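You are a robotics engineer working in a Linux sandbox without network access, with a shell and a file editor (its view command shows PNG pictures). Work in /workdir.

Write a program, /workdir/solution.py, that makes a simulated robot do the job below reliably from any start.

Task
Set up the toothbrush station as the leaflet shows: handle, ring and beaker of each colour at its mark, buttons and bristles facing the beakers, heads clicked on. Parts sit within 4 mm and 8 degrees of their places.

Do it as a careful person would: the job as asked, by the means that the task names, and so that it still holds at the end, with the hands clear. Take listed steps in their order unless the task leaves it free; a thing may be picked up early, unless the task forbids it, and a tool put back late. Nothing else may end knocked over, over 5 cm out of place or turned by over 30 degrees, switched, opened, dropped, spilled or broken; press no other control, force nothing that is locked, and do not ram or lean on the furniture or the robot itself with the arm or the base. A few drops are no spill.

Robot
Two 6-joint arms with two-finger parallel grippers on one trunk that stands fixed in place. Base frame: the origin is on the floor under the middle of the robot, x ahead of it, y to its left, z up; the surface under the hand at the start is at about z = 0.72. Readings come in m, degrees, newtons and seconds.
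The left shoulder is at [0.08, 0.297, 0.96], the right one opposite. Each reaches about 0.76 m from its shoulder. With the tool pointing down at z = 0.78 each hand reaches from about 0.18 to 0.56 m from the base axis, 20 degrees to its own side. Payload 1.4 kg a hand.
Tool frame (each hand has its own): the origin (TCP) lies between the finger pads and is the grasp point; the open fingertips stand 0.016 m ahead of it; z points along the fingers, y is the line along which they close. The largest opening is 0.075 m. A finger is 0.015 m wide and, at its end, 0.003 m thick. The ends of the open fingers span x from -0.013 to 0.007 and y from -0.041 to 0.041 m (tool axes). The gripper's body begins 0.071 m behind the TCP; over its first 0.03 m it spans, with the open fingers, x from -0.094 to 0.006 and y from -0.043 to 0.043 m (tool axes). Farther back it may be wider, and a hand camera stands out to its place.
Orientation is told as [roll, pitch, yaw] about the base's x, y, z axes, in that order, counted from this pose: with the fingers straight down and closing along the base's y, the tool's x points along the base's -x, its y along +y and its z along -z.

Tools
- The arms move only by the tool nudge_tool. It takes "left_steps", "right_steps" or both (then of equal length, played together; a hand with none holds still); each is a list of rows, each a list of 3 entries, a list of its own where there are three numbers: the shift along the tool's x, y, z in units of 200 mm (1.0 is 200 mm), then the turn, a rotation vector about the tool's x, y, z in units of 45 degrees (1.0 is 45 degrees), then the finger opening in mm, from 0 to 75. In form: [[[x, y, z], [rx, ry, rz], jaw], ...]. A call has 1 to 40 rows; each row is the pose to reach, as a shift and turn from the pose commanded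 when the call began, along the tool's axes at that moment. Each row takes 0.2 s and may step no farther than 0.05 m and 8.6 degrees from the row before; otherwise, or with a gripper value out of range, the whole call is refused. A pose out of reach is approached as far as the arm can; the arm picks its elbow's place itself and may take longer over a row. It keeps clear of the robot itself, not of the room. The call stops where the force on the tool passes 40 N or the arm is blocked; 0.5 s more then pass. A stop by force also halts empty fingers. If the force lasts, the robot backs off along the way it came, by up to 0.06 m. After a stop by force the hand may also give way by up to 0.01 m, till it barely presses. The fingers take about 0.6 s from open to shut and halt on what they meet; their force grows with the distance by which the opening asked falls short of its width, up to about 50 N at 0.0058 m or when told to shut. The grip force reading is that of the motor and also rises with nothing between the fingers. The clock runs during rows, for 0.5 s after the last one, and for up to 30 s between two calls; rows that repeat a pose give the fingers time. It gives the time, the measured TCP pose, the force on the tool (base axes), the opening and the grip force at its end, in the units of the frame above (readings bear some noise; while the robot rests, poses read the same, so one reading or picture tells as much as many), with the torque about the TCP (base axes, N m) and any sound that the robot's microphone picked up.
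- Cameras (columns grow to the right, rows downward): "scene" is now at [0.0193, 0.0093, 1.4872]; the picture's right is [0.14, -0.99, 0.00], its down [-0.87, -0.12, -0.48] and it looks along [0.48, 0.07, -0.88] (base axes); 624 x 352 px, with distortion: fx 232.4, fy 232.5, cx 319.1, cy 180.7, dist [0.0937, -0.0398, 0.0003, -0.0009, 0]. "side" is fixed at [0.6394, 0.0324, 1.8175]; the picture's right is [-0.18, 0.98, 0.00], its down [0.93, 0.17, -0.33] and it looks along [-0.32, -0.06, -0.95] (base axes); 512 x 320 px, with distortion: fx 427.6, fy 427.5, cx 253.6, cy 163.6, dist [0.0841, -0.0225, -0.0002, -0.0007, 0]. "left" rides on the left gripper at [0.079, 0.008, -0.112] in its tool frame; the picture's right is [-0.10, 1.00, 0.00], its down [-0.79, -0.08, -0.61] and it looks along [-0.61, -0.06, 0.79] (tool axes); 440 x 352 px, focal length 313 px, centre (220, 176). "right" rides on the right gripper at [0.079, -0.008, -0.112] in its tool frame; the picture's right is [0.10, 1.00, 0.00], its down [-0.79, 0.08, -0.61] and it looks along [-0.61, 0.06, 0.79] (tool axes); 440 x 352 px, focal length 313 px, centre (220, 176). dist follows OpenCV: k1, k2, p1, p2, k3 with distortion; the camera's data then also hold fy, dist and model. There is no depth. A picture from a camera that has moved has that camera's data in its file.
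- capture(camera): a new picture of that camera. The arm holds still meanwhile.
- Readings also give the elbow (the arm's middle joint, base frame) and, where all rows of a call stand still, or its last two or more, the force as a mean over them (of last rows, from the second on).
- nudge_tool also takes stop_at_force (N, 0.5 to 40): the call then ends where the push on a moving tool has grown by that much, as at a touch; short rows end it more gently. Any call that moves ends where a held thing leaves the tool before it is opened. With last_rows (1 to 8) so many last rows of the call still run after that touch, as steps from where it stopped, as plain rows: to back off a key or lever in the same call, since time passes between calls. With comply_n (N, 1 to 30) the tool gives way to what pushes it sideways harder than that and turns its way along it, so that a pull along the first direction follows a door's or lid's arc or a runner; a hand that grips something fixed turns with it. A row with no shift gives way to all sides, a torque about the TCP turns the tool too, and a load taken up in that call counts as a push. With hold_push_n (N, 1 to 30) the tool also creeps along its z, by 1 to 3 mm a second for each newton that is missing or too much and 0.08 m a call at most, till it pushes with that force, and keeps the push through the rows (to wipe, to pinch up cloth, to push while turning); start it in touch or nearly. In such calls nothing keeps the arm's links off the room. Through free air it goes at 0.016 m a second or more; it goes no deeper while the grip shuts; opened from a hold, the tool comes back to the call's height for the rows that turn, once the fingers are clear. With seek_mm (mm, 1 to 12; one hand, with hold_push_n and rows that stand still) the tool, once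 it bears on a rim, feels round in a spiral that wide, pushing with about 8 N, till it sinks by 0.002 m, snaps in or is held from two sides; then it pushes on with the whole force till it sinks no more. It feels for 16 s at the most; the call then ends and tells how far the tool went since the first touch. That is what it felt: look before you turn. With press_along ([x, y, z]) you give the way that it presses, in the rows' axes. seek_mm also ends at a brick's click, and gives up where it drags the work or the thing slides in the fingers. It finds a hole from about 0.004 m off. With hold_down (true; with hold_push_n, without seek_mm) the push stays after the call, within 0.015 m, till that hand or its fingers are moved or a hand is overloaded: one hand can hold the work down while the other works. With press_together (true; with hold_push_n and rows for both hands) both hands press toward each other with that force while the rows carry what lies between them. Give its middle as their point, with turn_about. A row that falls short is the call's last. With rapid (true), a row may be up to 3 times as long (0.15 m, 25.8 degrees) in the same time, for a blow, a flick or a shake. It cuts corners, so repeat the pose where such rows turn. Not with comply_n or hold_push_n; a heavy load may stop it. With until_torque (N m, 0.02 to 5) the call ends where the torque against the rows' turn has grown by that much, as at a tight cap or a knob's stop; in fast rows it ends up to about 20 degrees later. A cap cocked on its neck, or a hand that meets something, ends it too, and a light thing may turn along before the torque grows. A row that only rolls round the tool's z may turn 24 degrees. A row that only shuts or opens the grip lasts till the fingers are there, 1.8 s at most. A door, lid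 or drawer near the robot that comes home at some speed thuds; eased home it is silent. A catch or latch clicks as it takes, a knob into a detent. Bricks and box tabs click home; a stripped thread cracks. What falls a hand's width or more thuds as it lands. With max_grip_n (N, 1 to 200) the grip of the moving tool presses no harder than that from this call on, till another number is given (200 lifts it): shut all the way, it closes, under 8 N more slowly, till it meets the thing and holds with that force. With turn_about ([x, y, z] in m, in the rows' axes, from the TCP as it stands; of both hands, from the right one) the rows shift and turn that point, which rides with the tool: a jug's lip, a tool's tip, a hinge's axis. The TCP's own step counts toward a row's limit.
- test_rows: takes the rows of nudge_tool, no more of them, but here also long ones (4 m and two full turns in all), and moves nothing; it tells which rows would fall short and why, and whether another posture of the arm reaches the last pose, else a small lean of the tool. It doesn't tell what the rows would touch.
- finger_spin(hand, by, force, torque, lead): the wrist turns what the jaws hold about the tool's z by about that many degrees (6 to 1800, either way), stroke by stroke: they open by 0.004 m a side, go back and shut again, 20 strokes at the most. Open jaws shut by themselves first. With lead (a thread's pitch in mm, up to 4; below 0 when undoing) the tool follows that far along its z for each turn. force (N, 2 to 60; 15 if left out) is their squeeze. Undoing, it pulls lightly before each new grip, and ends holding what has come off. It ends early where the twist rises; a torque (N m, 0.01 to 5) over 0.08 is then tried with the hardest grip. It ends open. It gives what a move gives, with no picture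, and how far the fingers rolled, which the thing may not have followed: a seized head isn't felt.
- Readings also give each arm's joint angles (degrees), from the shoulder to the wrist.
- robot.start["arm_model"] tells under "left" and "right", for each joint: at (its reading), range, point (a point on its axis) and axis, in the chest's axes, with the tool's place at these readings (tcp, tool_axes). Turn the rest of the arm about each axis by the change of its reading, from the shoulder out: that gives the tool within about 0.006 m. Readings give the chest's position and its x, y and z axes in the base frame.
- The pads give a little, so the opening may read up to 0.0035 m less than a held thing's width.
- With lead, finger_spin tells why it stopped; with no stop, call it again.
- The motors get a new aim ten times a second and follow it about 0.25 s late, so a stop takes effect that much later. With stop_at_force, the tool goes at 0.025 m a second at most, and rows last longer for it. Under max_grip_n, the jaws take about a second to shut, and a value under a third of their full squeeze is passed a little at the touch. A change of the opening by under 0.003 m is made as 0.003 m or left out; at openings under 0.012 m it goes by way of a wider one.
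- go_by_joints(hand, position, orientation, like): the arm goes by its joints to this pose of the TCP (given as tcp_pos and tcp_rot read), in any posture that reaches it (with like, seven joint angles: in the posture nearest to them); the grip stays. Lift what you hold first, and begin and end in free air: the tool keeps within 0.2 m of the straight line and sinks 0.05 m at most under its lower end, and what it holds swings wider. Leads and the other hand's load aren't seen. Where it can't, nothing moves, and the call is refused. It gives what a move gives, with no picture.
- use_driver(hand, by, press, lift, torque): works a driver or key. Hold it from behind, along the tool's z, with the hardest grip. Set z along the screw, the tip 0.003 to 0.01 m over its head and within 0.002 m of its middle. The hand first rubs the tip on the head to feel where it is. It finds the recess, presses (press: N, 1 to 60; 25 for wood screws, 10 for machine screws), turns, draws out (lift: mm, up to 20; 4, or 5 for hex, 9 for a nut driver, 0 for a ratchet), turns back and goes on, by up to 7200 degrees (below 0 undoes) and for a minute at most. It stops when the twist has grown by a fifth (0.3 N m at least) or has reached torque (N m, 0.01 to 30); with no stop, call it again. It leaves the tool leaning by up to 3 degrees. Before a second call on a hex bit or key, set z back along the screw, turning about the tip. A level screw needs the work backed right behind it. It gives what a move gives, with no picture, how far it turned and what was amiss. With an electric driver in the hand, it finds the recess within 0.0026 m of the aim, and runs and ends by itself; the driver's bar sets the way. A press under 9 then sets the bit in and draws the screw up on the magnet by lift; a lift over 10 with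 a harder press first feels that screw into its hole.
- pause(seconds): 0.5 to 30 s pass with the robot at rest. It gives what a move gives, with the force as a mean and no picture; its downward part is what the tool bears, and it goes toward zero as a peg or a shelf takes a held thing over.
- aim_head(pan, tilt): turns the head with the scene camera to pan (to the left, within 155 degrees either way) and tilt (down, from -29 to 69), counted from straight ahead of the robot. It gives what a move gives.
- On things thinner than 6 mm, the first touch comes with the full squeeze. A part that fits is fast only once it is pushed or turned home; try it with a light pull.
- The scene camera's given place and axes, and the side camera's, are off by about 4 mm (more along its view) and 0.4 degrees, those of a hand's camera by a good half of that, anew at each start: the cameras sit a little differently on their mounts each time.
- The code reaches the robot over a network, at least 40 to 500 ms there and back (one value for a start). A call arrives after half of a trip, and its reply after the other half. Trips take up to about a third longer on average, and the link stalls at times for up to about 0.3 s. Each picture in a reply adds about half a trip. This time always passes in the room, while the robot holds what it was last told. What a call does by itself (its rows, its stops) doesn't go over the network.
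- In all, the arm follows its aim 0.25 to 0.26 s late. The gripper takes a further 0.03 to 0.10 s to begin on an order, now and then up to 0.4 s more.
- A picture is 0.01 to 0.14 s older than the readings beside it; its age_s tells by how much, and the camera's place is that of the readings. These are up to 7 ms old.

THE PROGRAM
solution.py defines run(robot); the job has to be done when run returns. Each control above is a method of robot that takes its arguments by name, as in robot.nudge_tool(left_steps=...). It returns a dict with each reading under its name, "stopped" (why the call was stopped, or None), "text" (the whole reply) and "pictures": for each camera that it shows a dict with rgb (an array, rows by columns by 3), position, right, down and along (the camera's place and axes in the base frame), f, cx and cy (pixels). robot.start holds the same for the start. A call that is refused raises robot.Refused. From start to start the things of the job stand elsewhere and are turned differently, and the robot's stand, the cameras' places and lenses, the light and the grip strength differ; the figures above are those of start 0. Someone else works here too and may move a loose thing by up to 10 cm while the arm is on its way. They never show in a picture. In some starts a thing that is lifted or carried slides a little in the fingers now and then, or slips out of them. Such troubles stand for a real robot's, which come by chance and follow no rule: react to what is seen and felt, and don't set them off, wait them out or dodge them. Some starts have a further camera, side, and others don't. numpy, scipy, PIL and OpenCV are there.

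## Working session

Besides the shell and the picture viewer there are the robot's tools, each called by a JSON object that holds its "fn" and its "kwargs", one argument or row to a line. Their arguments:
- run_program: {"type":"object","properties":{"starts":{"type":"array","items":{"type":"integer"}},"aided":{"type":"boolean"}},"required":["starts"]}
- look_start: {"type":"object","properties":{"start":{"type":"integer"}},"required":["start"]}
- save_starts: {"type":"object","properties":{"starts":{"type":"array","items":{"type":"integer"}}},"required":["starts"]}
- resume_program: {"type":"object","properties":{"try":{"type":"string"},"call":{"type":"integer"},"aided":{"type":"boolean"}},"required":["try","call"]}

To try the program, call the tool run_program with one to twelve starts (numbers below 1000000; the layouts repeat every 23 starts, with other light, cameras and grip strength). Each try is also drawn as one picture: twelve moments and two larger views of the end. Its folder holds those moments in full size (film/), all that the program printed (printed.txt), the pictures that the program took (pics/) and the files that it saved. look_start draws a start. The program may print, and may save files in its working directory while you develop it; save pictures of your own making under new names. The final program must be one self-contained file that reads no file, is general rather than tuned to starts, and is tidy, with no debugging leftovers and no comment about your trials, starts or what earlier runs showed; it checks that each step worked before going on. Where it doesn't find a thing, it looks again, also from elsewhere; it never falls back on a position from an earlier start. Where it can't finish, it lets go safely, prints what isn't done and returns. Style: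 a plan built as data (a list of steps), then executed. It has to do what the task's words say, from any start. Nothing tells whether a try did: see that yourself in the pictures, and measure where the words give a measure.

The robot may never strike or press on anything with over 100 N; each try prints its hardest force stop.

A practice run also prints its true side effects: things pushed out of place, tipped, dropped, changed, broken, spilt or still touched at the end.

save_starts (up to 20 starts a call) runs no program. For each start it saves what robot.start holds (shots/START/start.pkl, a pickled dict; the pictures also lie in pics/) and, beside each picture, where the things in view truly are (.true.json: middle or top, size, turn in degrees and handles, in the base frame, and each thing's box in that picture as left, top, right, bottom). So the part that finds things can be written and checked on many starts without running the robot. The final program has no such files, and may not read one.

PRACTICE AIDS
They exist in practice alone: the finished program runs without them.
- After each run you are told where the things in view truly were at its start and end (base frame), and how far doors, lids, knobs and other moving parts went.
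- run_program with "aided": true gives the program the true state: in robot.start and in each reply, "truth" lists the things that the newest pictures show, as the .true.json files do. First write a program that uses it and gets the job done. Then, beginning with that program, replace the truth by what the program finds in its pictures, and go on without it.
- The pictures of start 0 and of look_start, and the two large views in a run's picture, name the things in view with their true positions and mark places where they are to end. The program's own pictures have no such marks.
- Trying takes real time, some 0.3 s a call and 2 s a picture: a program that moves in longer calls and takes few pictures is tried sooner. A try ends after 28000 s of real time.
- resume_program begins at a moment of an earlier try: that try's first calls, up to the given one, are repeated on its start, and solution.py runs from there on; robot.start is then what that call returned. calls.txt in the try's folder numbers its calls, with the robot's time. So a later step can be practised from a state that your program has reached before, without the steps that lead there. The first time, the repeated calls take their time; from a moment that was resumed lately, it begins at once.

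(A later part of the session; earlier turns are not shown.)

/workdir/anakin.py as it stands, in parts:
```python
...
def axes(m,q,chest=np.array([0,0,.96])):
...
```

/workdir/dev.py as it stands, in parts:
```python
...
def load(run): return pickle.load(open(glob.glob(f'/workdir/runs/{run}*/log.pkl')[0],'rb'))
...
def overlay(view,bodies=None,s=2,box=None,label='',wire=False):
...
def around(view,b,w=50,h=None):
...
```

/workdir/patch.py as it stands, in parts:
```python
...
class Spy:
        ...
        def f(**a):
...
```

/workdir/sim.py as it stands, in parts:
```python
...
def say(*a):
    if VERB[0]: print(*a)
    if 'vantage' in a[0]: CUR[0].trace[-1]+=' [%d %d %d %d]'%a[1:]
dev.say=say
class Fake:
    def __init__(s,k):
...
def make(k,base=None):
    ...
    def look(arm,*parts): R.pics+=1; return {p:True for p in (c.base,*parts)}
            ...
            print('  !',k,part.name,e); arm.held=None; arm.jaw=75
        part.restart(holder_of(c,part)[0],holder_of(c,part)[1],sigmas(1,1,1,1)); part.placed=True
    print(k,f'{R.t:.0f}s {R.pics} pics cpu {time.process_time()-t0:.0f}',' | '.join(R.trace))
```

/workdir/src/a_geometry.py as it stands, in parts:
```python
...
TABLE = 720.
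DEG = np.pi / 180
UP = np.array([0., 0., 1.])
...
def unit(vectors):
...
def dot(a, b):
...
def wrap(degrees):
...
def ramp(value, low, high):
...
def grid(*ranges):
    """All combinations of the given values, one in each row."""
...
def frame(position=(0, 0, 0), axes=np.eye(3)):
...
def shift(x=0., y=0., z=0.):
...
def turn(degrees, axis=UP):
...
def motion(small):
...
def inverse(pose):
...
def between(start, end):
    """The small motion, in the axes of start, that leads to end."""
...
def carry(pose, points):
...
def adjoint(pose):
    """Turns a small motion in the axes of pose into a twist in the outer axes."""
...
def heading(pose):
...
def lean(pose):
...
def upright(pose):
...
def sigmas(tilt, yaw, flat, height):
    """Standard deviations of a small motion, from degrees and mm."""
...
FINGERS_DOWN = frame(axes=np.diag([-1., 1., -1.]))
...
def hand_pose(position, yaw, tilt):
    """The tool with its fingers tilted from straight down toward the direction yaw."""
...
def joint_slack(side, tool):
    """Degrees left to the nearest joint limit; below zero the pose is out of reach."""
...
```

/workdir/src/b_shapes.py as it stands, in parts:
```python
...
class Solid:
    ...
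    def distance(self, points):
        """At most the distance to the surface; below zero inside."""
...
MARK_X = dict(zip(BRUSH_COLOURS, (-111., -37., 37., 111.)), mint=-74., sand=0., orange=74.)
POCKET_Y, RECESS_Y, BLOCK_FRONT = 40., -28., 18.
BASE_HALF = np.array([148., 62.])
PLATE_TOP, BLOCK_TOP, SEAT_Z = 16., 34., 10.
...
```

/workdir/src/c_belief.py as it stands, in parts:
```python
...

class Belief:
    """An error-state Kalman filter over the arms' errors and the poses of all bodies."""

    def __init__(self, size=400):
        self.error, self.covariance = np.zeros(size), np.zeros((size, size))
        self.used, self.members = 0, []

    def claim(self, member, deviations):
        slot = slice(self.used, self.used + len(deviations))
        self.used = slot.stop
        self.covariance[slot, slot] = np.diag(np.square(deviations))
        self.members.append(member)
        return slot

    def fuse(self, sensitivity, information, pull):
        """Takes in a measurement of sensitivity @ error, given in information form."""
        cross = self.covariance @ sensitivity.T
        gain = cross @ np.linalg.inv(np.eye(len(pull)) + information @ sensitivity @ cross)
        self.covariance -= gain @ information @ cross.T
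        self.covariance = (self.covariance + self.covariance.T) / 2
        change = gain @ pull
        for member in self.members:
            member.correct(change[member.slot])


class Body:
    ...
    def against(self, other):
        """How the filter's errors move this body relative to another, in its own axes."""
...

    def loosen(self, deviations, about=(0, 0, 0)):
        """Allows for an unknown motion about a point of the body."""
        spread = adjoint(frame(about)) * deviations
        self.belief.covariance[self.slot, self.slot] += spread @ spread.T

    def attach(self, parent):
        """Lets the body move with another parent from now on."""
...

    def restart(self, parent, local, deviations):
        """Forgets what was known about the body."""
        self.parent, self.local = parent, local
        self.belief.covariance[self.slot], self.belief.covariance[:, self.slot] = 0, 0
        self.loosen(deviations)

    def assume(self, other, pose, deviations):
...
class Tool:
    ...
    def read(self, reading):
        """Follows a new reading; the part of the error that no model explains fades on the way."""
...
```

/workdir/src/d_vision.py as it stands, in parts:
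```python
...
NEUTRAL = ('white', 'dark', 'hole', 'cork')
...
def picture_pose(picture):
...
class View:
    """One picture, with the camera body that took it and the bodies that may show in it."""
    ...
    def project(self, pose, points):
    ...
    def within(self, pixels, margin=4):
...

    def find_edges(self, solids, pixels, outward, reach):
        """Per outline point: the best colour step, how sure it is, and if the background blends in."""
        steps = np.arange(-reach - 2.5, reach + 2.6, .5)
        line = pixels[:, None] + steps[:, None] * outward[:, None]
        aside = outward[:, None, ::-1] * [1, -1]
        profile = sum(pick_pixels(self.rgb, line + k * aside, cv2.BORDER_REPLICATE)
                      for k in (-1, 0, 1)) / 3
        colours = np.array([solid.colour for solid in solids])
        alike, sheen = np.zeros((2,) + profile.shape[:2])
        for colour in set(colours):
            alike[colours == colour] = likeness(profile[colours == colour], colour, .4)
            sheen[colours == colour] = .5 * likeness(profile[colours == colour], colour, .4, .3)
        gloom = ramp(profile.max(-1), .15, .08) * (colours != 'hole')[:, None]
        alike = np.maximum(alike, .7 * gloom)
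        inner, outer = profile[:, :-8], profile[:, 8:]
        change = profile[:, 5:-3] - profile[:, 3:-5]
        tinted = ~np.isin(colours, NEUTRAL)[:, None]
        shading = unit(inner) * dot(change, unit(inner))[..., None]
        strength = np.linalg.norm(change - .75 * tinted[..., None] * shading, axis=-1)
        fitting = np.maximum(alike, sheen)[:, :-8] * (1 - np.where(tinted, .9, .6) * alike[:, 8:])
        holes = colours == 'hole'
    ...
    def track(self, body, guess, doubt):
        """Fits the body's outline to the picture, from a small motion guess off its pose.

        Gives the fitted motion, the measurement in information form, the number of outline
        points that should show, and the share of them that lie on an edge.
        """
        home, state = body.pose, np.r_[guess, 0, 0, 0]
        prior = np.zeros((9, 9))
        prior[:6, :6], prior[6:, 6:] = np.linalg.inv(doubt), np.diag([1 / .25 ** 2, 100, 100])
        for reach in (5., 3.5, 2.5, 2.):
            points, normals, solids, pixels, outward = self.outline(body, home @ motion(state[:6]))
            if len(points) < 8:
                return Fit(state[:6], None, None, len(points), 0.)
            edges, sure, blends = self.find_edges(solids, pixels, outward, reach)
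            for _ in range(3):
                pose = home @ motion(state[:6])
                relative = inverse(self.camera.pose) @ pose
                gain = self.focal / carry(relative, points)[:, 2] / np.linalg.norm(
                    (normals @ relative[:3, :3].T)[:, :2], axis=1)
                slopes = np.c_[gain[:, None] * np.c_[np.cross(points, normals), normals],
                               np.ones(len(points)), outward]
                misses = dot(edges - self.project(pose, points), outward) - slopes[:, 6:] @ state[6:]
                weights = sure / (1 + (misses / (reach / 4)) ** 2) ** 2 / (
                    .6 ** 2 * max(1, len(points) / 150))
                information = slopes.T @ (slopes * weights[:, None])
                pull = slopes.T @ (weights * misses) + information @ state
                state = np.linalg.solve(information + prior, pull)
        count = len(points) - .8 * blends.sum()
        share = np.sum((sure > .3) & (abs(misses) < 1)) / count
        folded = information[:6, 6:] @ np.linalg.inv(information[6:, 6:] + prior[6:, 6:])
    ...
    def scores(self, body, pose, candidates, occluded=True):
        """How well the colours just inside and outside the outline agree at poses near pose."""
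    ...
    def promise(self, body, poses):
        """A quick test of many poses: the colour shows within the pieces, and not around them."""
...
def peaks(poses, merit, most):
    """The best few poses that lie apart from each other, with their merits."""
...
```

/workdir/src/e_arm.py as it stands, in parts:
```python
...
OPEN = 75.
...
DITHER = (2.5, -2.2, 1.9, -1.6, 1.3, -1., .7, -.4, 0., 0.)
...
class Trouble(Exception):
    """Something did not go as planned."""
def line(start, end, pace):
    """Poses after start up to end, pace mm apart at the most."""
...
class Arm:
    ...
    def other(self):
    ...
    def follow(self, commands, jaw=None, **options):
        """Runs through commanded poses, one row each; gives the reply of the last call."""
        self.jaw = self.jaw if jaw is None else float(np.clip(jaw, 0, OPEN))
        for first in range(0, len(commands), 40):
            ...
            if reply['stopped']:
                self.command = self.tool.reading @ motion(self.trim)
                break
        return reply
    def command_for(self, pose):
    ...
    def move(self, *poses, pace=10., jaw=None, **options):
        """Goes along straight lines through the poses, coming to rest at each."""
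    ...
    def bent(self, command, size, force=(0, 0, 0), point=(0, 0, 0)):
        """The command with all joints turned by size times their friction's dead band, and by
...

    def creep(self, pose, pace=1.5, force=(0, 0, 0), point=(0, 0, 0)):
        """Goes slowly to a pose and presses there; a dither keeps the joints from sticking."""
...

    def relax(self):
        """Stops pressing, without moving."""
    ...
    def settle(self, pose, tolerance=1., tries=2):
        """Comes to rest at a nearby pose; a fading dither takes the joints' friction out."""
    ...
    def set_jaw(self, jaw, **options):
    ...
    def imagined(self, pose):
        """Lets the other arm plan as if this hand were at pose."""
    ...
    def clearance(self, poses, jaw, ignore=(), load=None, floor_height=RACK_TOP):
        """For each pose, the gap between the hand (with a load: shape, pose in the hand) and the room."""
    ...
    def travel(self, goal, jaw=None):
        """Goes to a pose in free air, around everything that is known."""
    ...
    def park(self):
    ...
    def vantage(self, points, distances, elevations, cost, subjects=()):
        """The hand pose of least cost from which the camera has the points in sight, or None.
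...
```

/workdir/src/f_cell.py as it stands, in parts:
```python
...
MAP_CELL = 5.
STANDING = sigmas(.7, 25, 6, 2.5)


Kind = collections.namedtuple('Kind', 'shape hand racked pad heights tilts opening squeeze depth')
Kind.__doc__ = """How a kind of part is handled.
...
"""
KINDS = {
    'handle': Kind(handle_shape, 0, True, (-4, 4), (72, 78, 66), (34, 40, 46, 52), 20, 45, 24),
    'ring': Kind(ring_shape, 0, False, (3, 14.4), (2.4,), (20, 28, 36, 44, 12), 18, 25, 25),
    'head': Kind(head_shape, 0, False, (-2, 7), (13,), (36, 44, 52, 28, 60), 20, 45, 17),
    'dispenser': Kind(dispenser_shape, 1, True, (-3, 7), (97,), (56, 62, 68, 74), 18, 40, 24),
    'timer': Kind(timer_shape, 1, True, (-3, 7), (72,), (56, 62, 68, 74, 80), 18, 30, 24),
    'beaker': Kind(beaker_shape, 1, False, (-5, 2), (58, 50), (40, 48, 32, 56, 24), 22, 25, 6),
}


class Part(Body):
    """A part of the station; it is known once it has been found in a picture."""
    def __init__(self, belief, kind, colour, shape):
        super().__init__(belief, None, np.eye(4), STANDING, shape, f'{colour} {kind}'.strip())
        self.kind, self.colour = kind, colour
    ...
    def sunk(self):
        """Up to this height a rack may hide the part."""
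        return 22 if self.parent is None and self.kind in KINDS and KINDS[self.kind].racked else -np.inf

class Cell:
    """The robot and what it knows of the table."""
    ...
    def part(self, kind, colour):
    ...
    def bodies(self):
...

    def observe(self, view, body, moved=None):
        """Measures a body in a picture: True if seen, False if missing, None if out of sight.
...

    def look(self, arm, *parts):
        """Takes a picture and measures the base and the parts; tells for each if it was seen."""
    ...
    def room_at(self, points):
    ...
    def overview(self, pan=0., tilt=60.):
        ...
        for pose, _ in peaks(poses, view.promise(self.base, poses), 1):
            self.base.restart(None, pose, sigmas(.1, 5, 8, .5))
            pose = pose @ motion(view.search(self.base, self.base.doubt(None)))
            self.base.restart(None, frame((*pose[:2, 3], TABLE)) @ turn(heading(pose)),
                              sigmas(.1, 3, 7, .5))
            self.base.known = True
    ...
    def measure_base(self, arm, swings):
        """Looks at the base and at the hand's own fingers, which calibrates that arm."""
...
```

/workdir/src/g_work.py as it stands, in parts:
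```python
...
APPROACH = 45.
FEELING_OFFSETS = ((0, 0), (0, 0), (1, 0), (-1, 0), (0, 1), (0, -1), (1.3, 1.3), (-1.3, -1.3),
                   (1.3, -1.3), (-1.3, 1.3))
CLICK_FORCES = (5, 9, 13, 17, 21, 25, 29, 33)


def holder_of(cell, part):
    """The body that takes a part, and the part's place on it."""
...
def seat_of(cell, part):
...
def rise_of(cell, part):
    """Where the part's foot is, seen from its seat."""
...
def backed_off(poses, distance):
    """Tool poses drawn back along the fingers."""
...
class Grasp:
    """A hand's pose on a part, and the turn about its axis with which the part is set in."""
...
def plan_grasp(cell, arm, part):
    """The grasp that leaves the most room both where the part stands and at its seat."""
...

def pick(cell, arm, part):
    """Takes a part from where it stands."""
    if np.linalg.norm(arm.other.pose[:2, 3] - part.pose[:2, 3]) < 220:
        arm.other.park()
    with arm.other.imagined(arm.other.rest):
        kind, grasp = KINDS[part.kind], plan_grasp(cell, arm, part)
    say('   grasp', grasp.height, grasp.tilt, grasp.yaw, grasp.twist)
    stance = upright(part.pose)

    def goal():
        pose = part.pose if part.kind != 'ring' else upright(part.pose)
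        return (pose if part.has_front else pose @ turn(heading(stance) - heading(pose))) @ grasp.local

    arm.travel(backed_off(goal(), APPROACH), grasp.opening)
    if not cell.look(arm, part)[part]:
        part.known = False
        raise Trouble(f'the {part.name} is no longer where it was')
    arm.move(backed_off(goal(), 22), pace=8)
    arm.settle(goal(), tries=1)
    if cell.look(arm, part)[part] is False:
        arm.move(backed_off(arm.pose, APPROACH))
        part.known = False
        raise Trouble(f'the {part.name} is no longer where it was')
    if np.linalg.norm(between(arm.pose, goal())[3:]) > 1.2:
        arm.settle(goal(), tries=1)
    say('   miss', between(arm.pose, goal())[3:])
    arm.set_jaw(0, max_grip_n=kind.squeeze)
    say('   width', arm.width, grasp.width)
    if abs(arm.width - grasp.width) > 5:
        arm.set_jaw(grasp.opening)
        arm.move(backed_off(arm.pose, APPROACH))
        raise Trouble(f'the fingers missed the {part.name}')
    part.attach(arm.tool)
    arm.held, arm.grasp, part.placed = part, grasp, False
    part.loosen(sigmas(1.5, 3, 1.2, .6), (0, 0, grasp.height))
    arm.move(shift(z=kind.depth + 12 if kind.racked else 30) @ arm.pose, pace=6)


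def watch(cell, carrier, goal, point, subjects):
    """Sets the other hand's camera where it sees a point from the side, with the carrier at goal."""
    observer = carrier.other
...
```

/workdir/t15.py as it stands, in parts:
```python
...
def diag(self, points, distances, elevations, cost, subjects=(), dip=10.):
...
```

View /workdir/v/a.png

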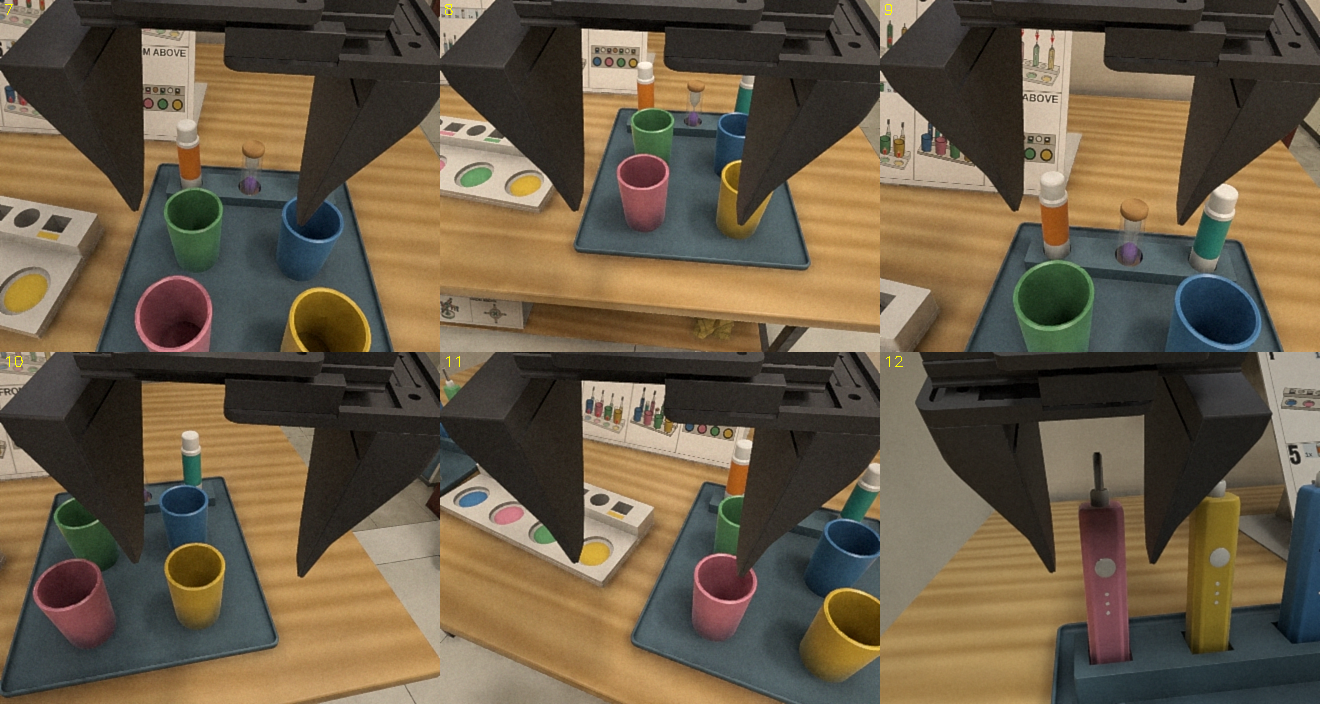

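```bash
cd /workdir; python3 - <<'E'
import re
p='src/c_belief.py'; s=open(p).read()
s=s.replace('''    def loosen(self, deviations, about=(0, 0, 0)):
        """Allows for an unknown motion about a point of the body."""
        spread = adjoint(frame(about)) * deviations
        self.belief.covariance[self.slot, self.slot] += spread @ spread.T
''','''    def loosen(self, doubt):
        """Allows for an unknown motion with this covariance."""
        self.belief.covariance[self.slot, self.slot] += doubt
''')
s=s.replace('''    def restart(self, parent, local, deviations):''','''    def restart(self, parent, local, doubt):''').replace("        self.loosen(deviations)\n","        self.loosen(doubt)\n")
s=s.replace('''class Belief:''','''def spread(deviations, axes=np.eye(4)):
    """The covariance of a small motion whose deviations are given in other axes."""
    root = adjoint(axes) * deviations
    return root @ root.T


class Belief:''')
open(p,'w').write(s)

p='src/d_vision.py'; s=open(p).read()
s=s.replace('''    def find_edges(self, solids, pixels, outward, reach):
        """Per outline point: the best colour step, how sure it is, and if the background blends in."""
''','''    def find_edges(self, solids, pixels, outward, reach, dusk=.15):
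        """Per outline point: the best colour step, how sure it is, and if the background blends in.

        Pixels darker than dusk may be of any colour.
        """
''')
s=s.replace("gloom = ramp(profile.max(-1), .15, .08) * (colours != 'hole')[:, None]","gloom = ramp(profile.max(-1) / np.reshape(dusk, (-1, 1)), 1, .55) * (colours != 'hole')[:, None]")
s=s.replace('''        home, state = body.pose, np.r_[guess, 0, 0, 0]
        prior = np.zeros((9, 9))
        prior[:6, :6], prior[6:, 6:] = np.linalg.inv(doubt), np.diag([1 / .25 ** 2, 100, 100])
''','''        home, state = body.pose, np.r_[guess, 0, 0, 0, 0]
        eye = (inverse(home) @ self.camera.pose)[:3, 3]
        size_error = .5 / np.linalg.norm(body.shape.high - body.shape.low)
        prior = np.zeros((10, 10))
        prior[:6, :6] = np.linalg.inv(doubt)
        prior[6:, 6:] = np.diag(np.array([.25, .1, .1, size_error]) ** -2)
''')
s=s.replace('''            edges, sure, blends = self.find_edges(solids, pixels, outward, reach)
            for _ in range(3):''','''            shaded = ramp(np.linalg.norm(points - eye, axis=1), 175, 150) * np.isin(
                [solid.colour for solid in solids], NEUTRAL)
            edges, sure, blends = self.find_edges(solids, pixels, outward, reach, .15 + .4 * shaded)
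            for _ in range(3):''')
s=s.replace('''                               np.ones(len(points)), outward]
''','''                               np.ones(len(points)), outward, gain * dot(points, normals)]
''')
open(p,'w').write(s)

p='src/f_cell.py'; s=open(p).read()
s=s.replace("STANDING = sigmas(.7, 25, 6, 2.5)","STANDING = spread(sigmas(.7, 25, 6, 2.5))")
s=s.replace("super().__init__(belief, None, np.eye(4), STANDING, shape,","super().__init__(belief, None, np.eye(4), np.zeros(6), shape,")
s=s.replace("        return 22 if self.parent is None and self.kind in KINDS and KINDS[self.kind].racked else -np.inf","        return KINDS[self.kind].racked or -np.inf if self.kind in KINDS and not self.parent else -np.inf")
a=s.index("    def observe(self"); b=s.index("    def look(self")
s=s[:a]+'''    def observe(self, view, body, leeway=None):
        """Measures a body in a picture: True if seen, False if missing, None if out of sight.

        leeway is the covariance of a motion that may have happened unnoticed.
        """
        fit = self.fit(view, body, spread(sigmas(.3, .3, .4, .4)))
        least = 100 if body is self.base else 12
        if leeway is not None and (fit.share < .7 or fit.surprise > 16):
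            loose = self.fit(view, body, leeway + spread(sigmas(.3, .3, .4, .4)))
            gain = loose.share - fit.share
            if loose.count >= max(1.5 * least, .6 * fit.count) and loose.share > .75 and (
                    gain > .2 or fit.surprise > 16 and gain > -.03):
                body.loosen(leeway)
                fit = loose
        if fit.count < least:
            return None
        if fit.share < .6 or fit.surprise > 40:
            return False
        self.belief.fuse(body.against(view.camera), fit.information, fit.pull)
        return True

    def leeway(self, part):
        """The covariance of what may happen to a part between two looks."""
        if isinstance(part.parent, Tool):
            return spread(np.array([.3 * DEG, 6 * DEG, .3 * DEG, 4, .1, 4]), inverse(part.local))
        if part is self.base:
            return spread(sigmas(.1, 4, 8, .2))
        return spread(sigmas(1.5, 3, .5, 2) if part.placed else sigmas(1, 12, 6, 2))

'''+s[b:]
s=s.replace("self.base.restart(None, pose, sigmas(.1, 5, 8, .5))","self.base.restart(None, pose, spread(sigmas(.1, 5, 8, .5)))").replace("                              sigmas(.1, 3, 7, .5))","                              spread(sigmas(.1, 3, 7, .5)))")
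s=s.replace("Kind = collections.namedtuple('Kind', 'shape hand racked pad heights tilts opening squeeze depth')","Kind = collections.namedtuple('Kind', 'shape hand racked pad heights tilts opening squeeze depth lean')")
a=s.index("KINDS = {"); b=s.index("class Part(")
s=s[:a]+'''KINDS = {
    'handle': Kind(handle_shape, 0, 22, (-4, 4), (72, 78, 66), (34, 40, 46, 52), 20, 45, 24, (-3, -3)),
    'ring': Kind(ring_shape, 0, 0, (3, 14.4), (2.4,), (20, 28, 36, 44, 12), 18, 25, 25, (0, 0)),
    'head': Kind(head_shape, 0, 0, (-2, 7), (13,), (36, 44, 52, 28, 60), 20, 45, 17, (0, 0)),
    'dispenser': Kind(dispenser_shape, 1, 22, (-3, 7), (97,), (56, 62, 68, 74), 18, 45, 24, (0, -5)),
    'timer': Kind(timer_shape, 1, 14, (-3, 7), (72,), (56, 62, 68, 74, 80), 18, 30, 24, (0, -5)),
    'beaker': Kind(beaker_shape, 1, 0, (-5, 2), (58, 50), (40, 48, 32, 56, 24), 22, 25, 6, (0, 0)),
}


'''+s[b:]
open(p,'w').write(s)
E
sed -i 's/holder_of(c,part)\[1\],sigmas(1,1,1,1))/holder_of(c,part)[1],spread(sigmas(1,1,1,1)))/' sim.py
cat > t16.py <<'E'
from sim import *
import sim
fs=sorted(glob.glob('runs/020_start20/pics/*.png')); fs=[f for f in fs if not f.split('/')[-1].startswith('000')]
def pic(f):
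    p=json.load(open(f[:-3]+'json')); p['rgb']=cv2.imread(f)[...,::-1].copy(); return p
print(pic(fs[7]).keys())
c,R=make(20); arm=c.arms[1]; part=c.part('timer','sand'); ims=[]
for p in c.parts: p.known=False
for k in (7,8,9):
    P=pic(fs[k]); arm.tool.read(picture_pose(P)@inverse(arm.mount)); v=View(P,arm.camera,np.array([200,180,160.]),c.bodies()); v.flip=True
    places = grid(*c.map_axes, (TABLE + 4,)); places = places[v.within(v.project(shift(z=part.shape.centre[2]), places), 0)]
    poses=frame(places)@turn(-90); m=v.promise(part,poses)
    for pose,pr in peaks(poses,m,3):
        part.restart(None,pose,STANDING); fit=Cell.fit(c,v,part,0); pose=pose@motion(fit.small); print(k,pose[:3,3],round(pr,2),fit.count,round(fit.share,2),v.scores(part,pose,pose[None]))
        part.local=pose
        if len(ims)<3*(k-6)//3: ims.append(overlay(v,[part],s=5,box=around(v,part,40,55)))
cv2.imwrite('v/a.png',tiles(ims,3))
E
rm -f v/a.png; python3 t16.py
```

```text
dict_keys(['position', 'right', 'down', 'along', 'f', 'cx', 'cy', 'age_s', 'rgb'])
7 [ 569.21 -313.47  722.37] 0.89 34 0.94 [0.52]
8 [ 562.96 -313.96  719.62] 0.73 28 0.93 [0.59]
9 [ 570.98 -315.73  723.03] 0.91 38 1.0 [0.53]
```

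```bash
cd /workdir; python3 - <<'E'
p='src/g_work.py'; s=open(p).read()
s=s.replace('''FEELING_OFFSETS = ((0, 0), (0, 0), (1, 0), (-1, 0), (0, 1), (0, -1), (1.3, 1.3), (-1.3, -1.3),
                   (1.3, -1.3), (-1.3, 1.3))
CLICK_FORCES = (5, 9, 13, 17, 21, 25, 29, 33)
''','''FEELING_OFFSETS = ((0, 0), (0, 0), (0, -1), (1.2, 0), (-1.2, 0), (0, 1.2), (1.3, -1.5), (-1.3, -1.5))
CLICK_FORCES = (6, 10, 13, 16, 19, 22)
''')
a=s.index("def pick(cell")
s=s[:a]+'''def pick(cell, arm, part):
    """Takes a part from where it stands."""
    if np.linalg.norm(arm.other.pose[:2, 3] - part.pose[:2, 3]) < 220:
        arm.other.park()
    with arm.other.imagined(arm.other.rest):
        kind, grasp = KINDS[part.kind], plan_grasp(cell, arm, part)
    say('   grasp', grasp.height, grasp.tilt, grasp.yaw, grasp.twist)
    stance = upright(part.pose)

    def goal():
        pose = part.pose if part.kind != 'ring' else upright(part.pose)
        return (pose if part.has_front else pose @ turn(heading(stance) - heading(pose))) @ grasp.local

    arm.travel(backed_off(goal(), APPROACH), grasp.opening)
    if not cell.look(arm, part)[part] or np.linalg.norm(part.pose[:3, 3] - stance[:3, 3]) > 12:
        part.known = False
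        raise Trouble(f'the {part.name} is no longer where it was')
    arm.move(backed_off(goal(), 22), pace=8)
    arm.settle(goal(), tries=1)
    cell.look(arm, part)
    if np.linalg.norm(between(arm.pose, goal())[3:]) > 1.2:
        arm.settle(goal(), tries=1)
    miss = between(goal(), arm.pose)
    arm.set_jaw(0, max_grip_n=kind.squeeze)
    say('   miss', miss[3:], 'width', arm.width, grasp.width)
    if abs(arm.width - grasp.width) > 5:
        arm.set_jaw(grasp.opening)
        arm.move(backed_off(arm.pose, APPROACH))
        part.known = False
        raise Trouble(f'the fingers missed the {part.name}')
    in_hand = inverse(grasp.local @ motion(miss * [0, 1, 0, 1, 0, 1]))
    part.restart(arm.tool, in_hand, spread(np.array([.5 * DEG, 1.5 * DEG, .5 * DEG, .8, .2, .8]),
                                           inverse(in_hand)) + spread(sigmas(0, 1.5, 0, 0)))
    arm.held, arm.grasp, part.placed = part, grasp, False
    arm.move(shift(z=kind.depth + 12 if kind.racked else 30) @ arm.pose, pace=6)
    cell.look(arm, part)


def watch(cell, carrier, goal, point, subjects):
    """Sets the other hand's camera where it sees a point from the side, with the carrier at goal."""
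    observer = carrier.other
    facing = heading(goal @ FINGERS_DOWN)
    points = point + grid((-8, 8), (-8, 8), (2, 14))
    with carrier.imagined(goal):
        pose = observer.vantage(points, (190, 220, 260, 300, 350, 400), (12, 20, 28, 36, 45),
                                lambda bearing, far, elevation: abs(abs(wrap(bearing - facing)) - 70) / 25
                                + far / 60 + abs(elevation - 28) / 25, subjects)
    if pose is None:
        raise Trouble('the other hand finds no place to watch from')
    observer.travel(pose, OPEN)


class Placing:
    """Sets the held part into its seat, watched by the other hand."""

    def __init__(self, cell, arm):
        self.cell, self.arm, self.part = cell, arm, arm.held
        self.kind, self.holder = KINDS[self.part.kind], holder_of(cell, self.part)[0]
        self.facing = heading(seat_of(cell, self.part) @ turn(arm.grasp.twist) @ arm.grasp.local
                              @ FINGERS_DOWN)

    @property
    def rise(self):
        return rise_of(self.cell, self.part)

    def goal(self, height, offset=(0, 0), leaning=0.):
        """The hand's pose with the part so high over its seat."""
        pose, hand = seat_of(self.cell, self.part) @ shift(*offset, height), inverse(self.part.local)
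        spin = 0 if self.part.has_front else self.facing - heading(pose @ hand @ FINGERS_DOWN)
        return pose @ turn(leaning, np.cross(UP, (*self.kind.lean, 0))) @ turn(spin) @ hand

    def look(self, arm):
        brushes = [part for part in self.cell.parts if part.kind == 'handle' and part.placed]
        return self.cell.look(arm, *brushes, self.part)

    def approach(self):
        cell, arm, depth = self.cell, self.arm, self.kind.depth
        hover = self.goal(depth + 8)
        watch(cell, arm, hover, carry(seat_of(cell, self.part), depth * UP[None])[0],
              (self.part, self.holder))
        if not self.look(arm.other).get(self.holder):
            self.holder.known = False
            raise Trouble(f'the {self.holder.name} is no longer where it was')
        arm.travel(frame(-50 * turn(self.facing)[:3, 0] + 6 * UP) @ self.goal(depth + 8))
        self.look(arm)
        arm.move(self.goal(depth + 11), pace=8)
        arm.settle(self.goal(depth + 7), tries=1)
        self.look(arm)

    def enter(self):
        """Feels for the opening, with the lower edge of the foot first where the fit is tight."""
        arm, depth, low_side = self.arm, self.kind.depth, unit(np.array(self.kind.lean, float))
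        entered = max(depth - 10, -3)
        for offset in np.array(FEELING_OFFSETS, float):
            above = depth + 3 + np.linalg.norm(low_side), offset - 2 * low_side, 1
            arm.settle(self.goal(*above), tries=1)
            self.look(arm.other)
            if np.linalg.norm(self.rise[:2] - above[1]) > .6:
                arm.settle(self.goal(*above), tries=1)
            say('   above', self.rise, 'rot', between(seat_of(self.cell, self.part), self.part.pose)[:3] / DEG)
            way = [(depth - 4, offset - 2 * low_side, 1), (depth - 6, offset + 4 * low_side, 1)]
            arm.creep(*[self.goal(*stop) for stop in way if low_side.any()],
                      self.goal(entered, offset + low_side, .3))
            say('   peck', offset, '->', self.rise, arm.force)
            if self.rise[2] < (depth + entered) / 2 + 1.5:
                return
        raise Trouble(f'the {self.part.name} does not go in')

    def press(self):
        """Lowers the part to its seat; a head is pressed till it snaps on."""
        arm, snaps = self.arm, self.part.kind == 'head'
        arm.creep(self.goal(-2), pace=2)
        say('   down', self.rise, arm.force)
        for force in CLICK_FORCES if snaps else (2, 4, 6):
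            reply = arm.creep(self.goal(-1), pace=4, force=-force * UP, point=self.part.local[:3, 3])
            say('   push', force, self.rise, between(seat_of(self.cell, self.part), self.part.pose)[:3] / DEG, arm.force)
            home = 'snap' in reply['text'] or 'click' in reply['text'] if snaps else self.rise[2] < 2
            if home or reply['stopped']:
                break
        arm.creep(self.goal(max(self.rise[2], 0) - 1), pace=5)
        say('   eased', self.rise, arm.force)
        if not home:
            raise Trouble(f'the {self.part.name} does not go home')

    def release(self):
        arm, part = self.arm, self.part
        arm.held, part.placed = None, True
        arm.set_jaw(arm.width + 7)
        part.attach(self.holder)
        part.loosen(spread(sigmas(1, 2, .6, 1.5)))
        arm.move(backed_off(arm.pose, APPROACH), pace=6)
        if not self.look(arm.other)[part]:
            self.look(arm)
        say('   left', self.rise, 'rot', between(seat_of(self.cell, part), part.pose)[:3] / DEG)


def place(cell, arm, part):
    placing = Placing(cell, arm)
    placing.approach()
    placing.enter()
    placing.press()
    placing.release()


'''
open(p,'w').write(s)
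p='src/e_arm.py'; s=open(p).read()
a=s.index("    def creep(self"); b=s.index("    def relax(self")
s=s[:a]+'''    def creep(self, *poses, pace=1.5, force=(0, 0, 0), point=(0, 0, 0)):
        """Goes slowly through the poses, pressing with a force; a dither keeps the joints free."""
        commands = [self.command]
        for pose in poses:
            commands += line(commands[-1], self.bent(self.command_for(pose), 0, force, point), pace)
        sizes = [1.2 * (-1) ** k for k in range(len(commands) - 1)] + list(DITHER[-5:])
        return self.follow([self.bent(command, size)
                            for command, size in zip(commands[1:] + commands[-1:] * 5, sizes)])

'''+s[b:]
s=s.replace("                self.command = self.tool.reading @ motion(self.trim)\n","                self.command = self.tool.reading\n")
open(p,'w').write(s)
E
cat > src/h_base.py <<'E'
# ---------------------------------------------------------------------------- moving the base

BASE_WEIGHT = 12.
BASE_RIM = np.r_[grid(np.linspace(-1, 1, 13), (-1, 1), (0,)),
                 grid((-1, 1), np.linspace(-1, 1, 5), (0,))] * np.r_[BASE_HALF, 0]

BaseGrip = collections.namedtuple('BaseGrip', 'local width lift')
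BASE_GRIPS = (
    [BaseGrip(hand_pose((0, POCKET_Y, 35), yaw, tilt), BASE_HALF[1] - BLOCK_FRONT, 12)
     for tilt in (10, 0, 22, -12, 34) for yaw in (0, 180)]
    + [BaseGrip(hand_pose((x, RECESS_Y, SEAT_Z), yaw, tilt) @ shift(-5.9, 0, -14.7), 24, 0)
       for x in (0, -74, 74) for tilt in (20, 35, 50) for yaw in (90, 270)])


def on_table(places):
    """Poses of the base from rows of x, y and heading."""
    return shift(places[..., 0], places[..., 1], TABLE) @ turn(places[..., 2])


def comfort(cell, poses):
    """For poses of the base, how far the arms stay from their limits at the outer seats."""
    worst = np.full(len(poses), 20.)
    for part in cell.parts:
        if abs(MARK_X[part.colour]) < 50:
            continue
        kind, (holder, seat) = KINDS[part.kind], holder_of(cell, part)
        seat = seat if holder is cell.base else holder_of(cell, holder)[1] @ seat
        yaws = (90,) if part.kind in ('handle', 'dispenser') else (70, 90, 110)
        tools = np.array([Grasp(part, kind.heights[0], tilt, yaw).local
                          for tilt in kind.tilts[:4] for yaw in yaws])
        tools, arm = poses[:, None] @ seat @ shift(z=kind.depth) @ tools, cell.arms[kind.hand]
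        gaps = cell.trunk[0].distance(carry(tools, arm.palm.shape.corners[::3])).min(-1)
        worst = np.minimum(worst, np.minimum(joint_slack(arm.side, tools), gaps / 2).max(1))
    return worst


def base_route(cell):
    """Poses that lead the base to where both arms reach all seats; none if it is there already."""
    start = np.r_[cell.base.pose[:2, 3], heading(cell.base.pose)]

    def room(places):
        return cell.room_at(carry(on_table(places), BASE_RIM)).min(-1)

    goals = grid(np.arange(340, 570, 10), np.arange(-180, 181, 10), np.arange(-125, -54, 5))
    goals = goals[room(goals) > 9]
    ease = comfort(cell, on_table(np.r_[goals, [start]]))
    if ease[-1] >= min(ease.max() - 3, 12):
        return []
    goal = goals[np.argmax(ease[:-1] + np.minimum(room(goals), 25) / 8
                           - np.linalg.norm(goals[:, :2] - start[:2], axis=1) / 200)]
    best = None, np.inf
    short = wrap(goal[2] - start[2])
    for swing in (short, short - 360 * np.sign(short)):
        end = np.r_[goal[:2], start[2] + swing]
        for via in [None, *grid(np.arange(330, 480, 15), goal[1] + np.arange(-45, 46, 5))]:
            keys = np.array([start, end] if via is None else
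                            [start, np.r_[via, start[2]], np.r_[via, end[2]], end])
            along = np.r_[0, np.cumsum(np.linalg.norm(np.diff(keys, axis=0) * [1, 1, 2], axis=1))]
            steps = np.linspace(0, along[-1], int(along[-1] / 6) + 2)
            places = np.stack([np.interp(steps, along, column) for column in keys.T], 1)
            wanted = np.minimum(room(start) + steps / 5, 9)
            cost = along[-1] + 40 * (wanted - room(places)).max(initial=0) + places[:, 0].mean() / 2
            if cost < best[1]:
                best = on_table(places), cost
    return best[0]


def choose_base_grip(cell, route):
    """The arm and the grip that take the base farthest along a route, and how far that is."""
    best = None, 1
    for arm, (rank, grip) in itertools.product(cell.arms, enumerate(BASE_GRIPS)):
        tools = np.r_[[backed_off(route[0] @ grip.local, APPROACH)], shift(z=grip.lift) @ route @ grip.local]
        slack = arm.slack(tools)
        count = np.argmin(np.r_[slack, 0] > 6) - 1
        merit = count * (1 if grip.lift else .2) + min(slack[:count + 2].min(), 25) / 10 - rank / 20
        if arm.held or count < 3 or merit < best[1]:
            continue
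        with arm.other.imagined(arm.other.rest):
            gaps = arm.clearance(tools[:count + 1:2], grip.width + 26, (cell.base,), floor_height=-np.inf)
        if gaps.min() > 8:
            best = (arm, grip, count), merit
    if best[0] is None:
        raise Trouble('there is no clear grip on the base')
    return best[0]


def move_base(cell, route):
    """Carries the base by its block, or draws it by a wall, along as much of a route as it can."""
    base = cell.base
    arm, grip, count = choose_base_grip(cell, route)
    say('   base grip', arm.name, grip.width, count, len(route), route[count - 1][:2, 3], heading(route[count - 1]))
    arm.other.park()
    arm.travel(backed_off(base.pose @ grip.local, APPROACH), grip.width + 26)
    if not cell.look(arm)[base] or np.linalg.norm(base.pose[:3, 3] - route[0][:3, 3]) > 15:
        base.known = False
        raise Trouble('the base is no longer where it was')
    arm.move(backed_off(base.pose @ grip.local, 25), pace=8)
    arm.settle(base.pose @ grip.local)
    arm.set_jaw(0, max_grip_n=200)
    say('   width', arm.width)
    if abs(arm.width - grip.width) < 5:
        base.attach(arm.tool)
        hand, centre = inverse(base.local), carry(base.local, np.array([[0., 8, 14]]))[0]
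        load = BASE_WEIGHT * UP * (1 if grip.lift else -.2)
        raised = [arm.bent(arm.command_for(shift(z=grip.lift) @ pose @ hand), 0, load, centre)
                  for pose in route[:count]]
        arm.follow(line(arm.command, raised[0], 5) + raised[1:] + raised[-1:] * 2)
        say('   carried', base.pose[:3, 3], heading(base.pose), lean(base.pose))
        lag = frame((route[count - 1] - base.pose)[:3, 3] * [1, 1, 0])
        arm.creep(lag @ route[count - 1] @ hand, pace=3)
        arm.creep(shift(z=TABLE - base.pose[2, 3]) @ upright(base.pose) @ hand, pace=3)
        say('   set', base.pose[:3, 3], heading(base.pose), lean(base.pose))
        base.restart(None, shift(*base.pose[:2, 3], TABLE) @ turn(heading(base.pose)),
                     spread(sigmas(.7, 3, 6, 2)))
    arm.set_jaw(grip.width + 20)
    arm.move(backed_off(arm.pose, APPROACH + 25), pace=8)
    if not cell.measure_base(arm, (0,)):
        base.known = False
        raise Trouble('the base is not where it was set down')


def arrange_base(cell):
    """Turns the base to face the robot, within easy reach of both arms."""
    for _ in range(6):
        route = base_route(cell)
        if not len(route):
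            return
        move_base(cell, route)
    raise Trouble('the base does not come within reach')


E
cat > t17.py <<'E'
from sim import *
import sim
_c=dev.choose_base_grip
def cg(cell,route):
    r=_c(cell,route); cell.robot.grip[r[0].name]=r[1].width; k=[i for i,g in enumerate(BASE_GRIPS) if g is r[1]][0]
    cell.robot.trace.append(f'{r[0].name[0]} g{k} {r[2]}/{len(route)} room {cell.room_at(carry(route,BASE_RIM)).min():.0f} -> {route[r[2]-1][:2,3].round()} {heading(route[r[2]-1]):.0f}'); return r
dev.choose_base_grip=cg
for k in map(int,sys.argv[1:]):
    c,R=make(k); t0=time.process_time(); R.trace.append(f'{c.base.pose[:2,3].round()} {heading(c.base.pose):.0f} hx{c.hx:.0f} y{c.y0} ease {comfort(c,c.base.pose[None])[0]:.0f}')
    for a in c.arms: a.park()
    try: arrange_base(c)
    except Trouble as e: print('  !',k,e)
    print(k,' | '.join(x.split(' [')[0] if False else x for x in R.trace),f'ease {comfort(c,c.base.pose[None])[0]:.0f} cpu {time.process_time()-t0:.0f}')
E
sed -i "s/if 'vantage' in a\[0\]: CUR/if 'vantage' in a[0] and 'sim' in sys.argv[0]: CUR/" sim.py; python3 t17.py 0 1 2 3 4 5 6 7 8 9 10 11 > /tmp/a & python3 t17.py 12 13 14 15 16 17 18 19 20 21 22 >/tmp/b; wait; cat /tmp/a /tmp/b
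```

```text
0 [414.   6.] -100 hx470 y0 ease 20 ease 20 cpu 0
1 [380.  -3.] -121 hx465 y0 ease 4 | l g0 12/12 room 17 -> [390.   0.] -90 ease 18 cpu 1
2 [360. -54.] -42 hx470 y-50 ease -64 | l g0 18/18 room 9 -> [390. -50.] -90 ease 18 cpu 1
3 [532.  45.] 61 hx620 y50 ease -310 | l g8 52/54 room 15 -> [530.  50.] -89 ease 20 cpu 1
4 [ 410. -101.] -139 hx520 y-100 ease 7 | r g1 6/6 room 9 -> [ 420. -100.] -125 ease 18 cpu 1
5 [541.  42.] -87 hx570 y50 ease 16 ease 16 cpu 0
6 [483. -61.] 75 hx564 y-50 ease -148 | r g0 54/58 room 9 -> [462. -51.] -83 | r g1 6/6 room 12 -> [450. -50.] -95 ease 20 cpu 2
7 [522.  10.] 94 hx570 y0 ease -317 | l g9 38/59 room -1 -> [514.   4.] -157 | r g9 22/22 room 16 -> [480.   0.] -95 ease 20 cpu 2
8 [514. 111.] -91 hx620 y100 ease 10 | l g8 3/3 room 20 -> [510. 100.] -90 ease 17 cpu 1
9 [505. 104.] -100 hx620 y100 ease -17 | l g8 5/5 room 20 -> [500. 100.] -90 ease 20 cpu 1
10 [438. 100.] -80 hx520 y100 ease 20 ease 20 cpu 0
11 [379.  76.] -173 hx470 y100 ease -133 | r g9 31/31 room 11 -> [390. 100.] -85 | l g0 8/8 room -14 -> [390. 100.] -85 ease 15 cpu 2
12 [545.  96.] -103 hx620 y100 ease -39 | l g10 8/8 room 18 -> [540. 100.] -85 ease 17 cpu 1
13 [549.  -4.] -91 hx570 y0 ease -23 | r g12 8/8 room 27 -> [510.   0.] -95 ease 20 cpu 1Traceback (most recent call last):
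  File "/workdir/t17.py", line 9, in <module>
    c,R=make(k); t0=time.process_time(); R.trace.append(f'{c.base.pose[:2,3].round()} {heading(c.base.pose):.0f} hx{c.hx:.0f} y{c.y0} ease {comfort(c,c.base.pose[None])[0]:.0f}')
        ~~~~^^^
  File "/workdir/sim.py", line 30, in make
    else: t=t[0]; p.local=frame([t['centre'][0]*1e3,t['centre'][1]*1e3,t['foot_top_z'][0]*1e3])@turn(t['yaw'])
            ~^^^
IndexError: list index out of range
```

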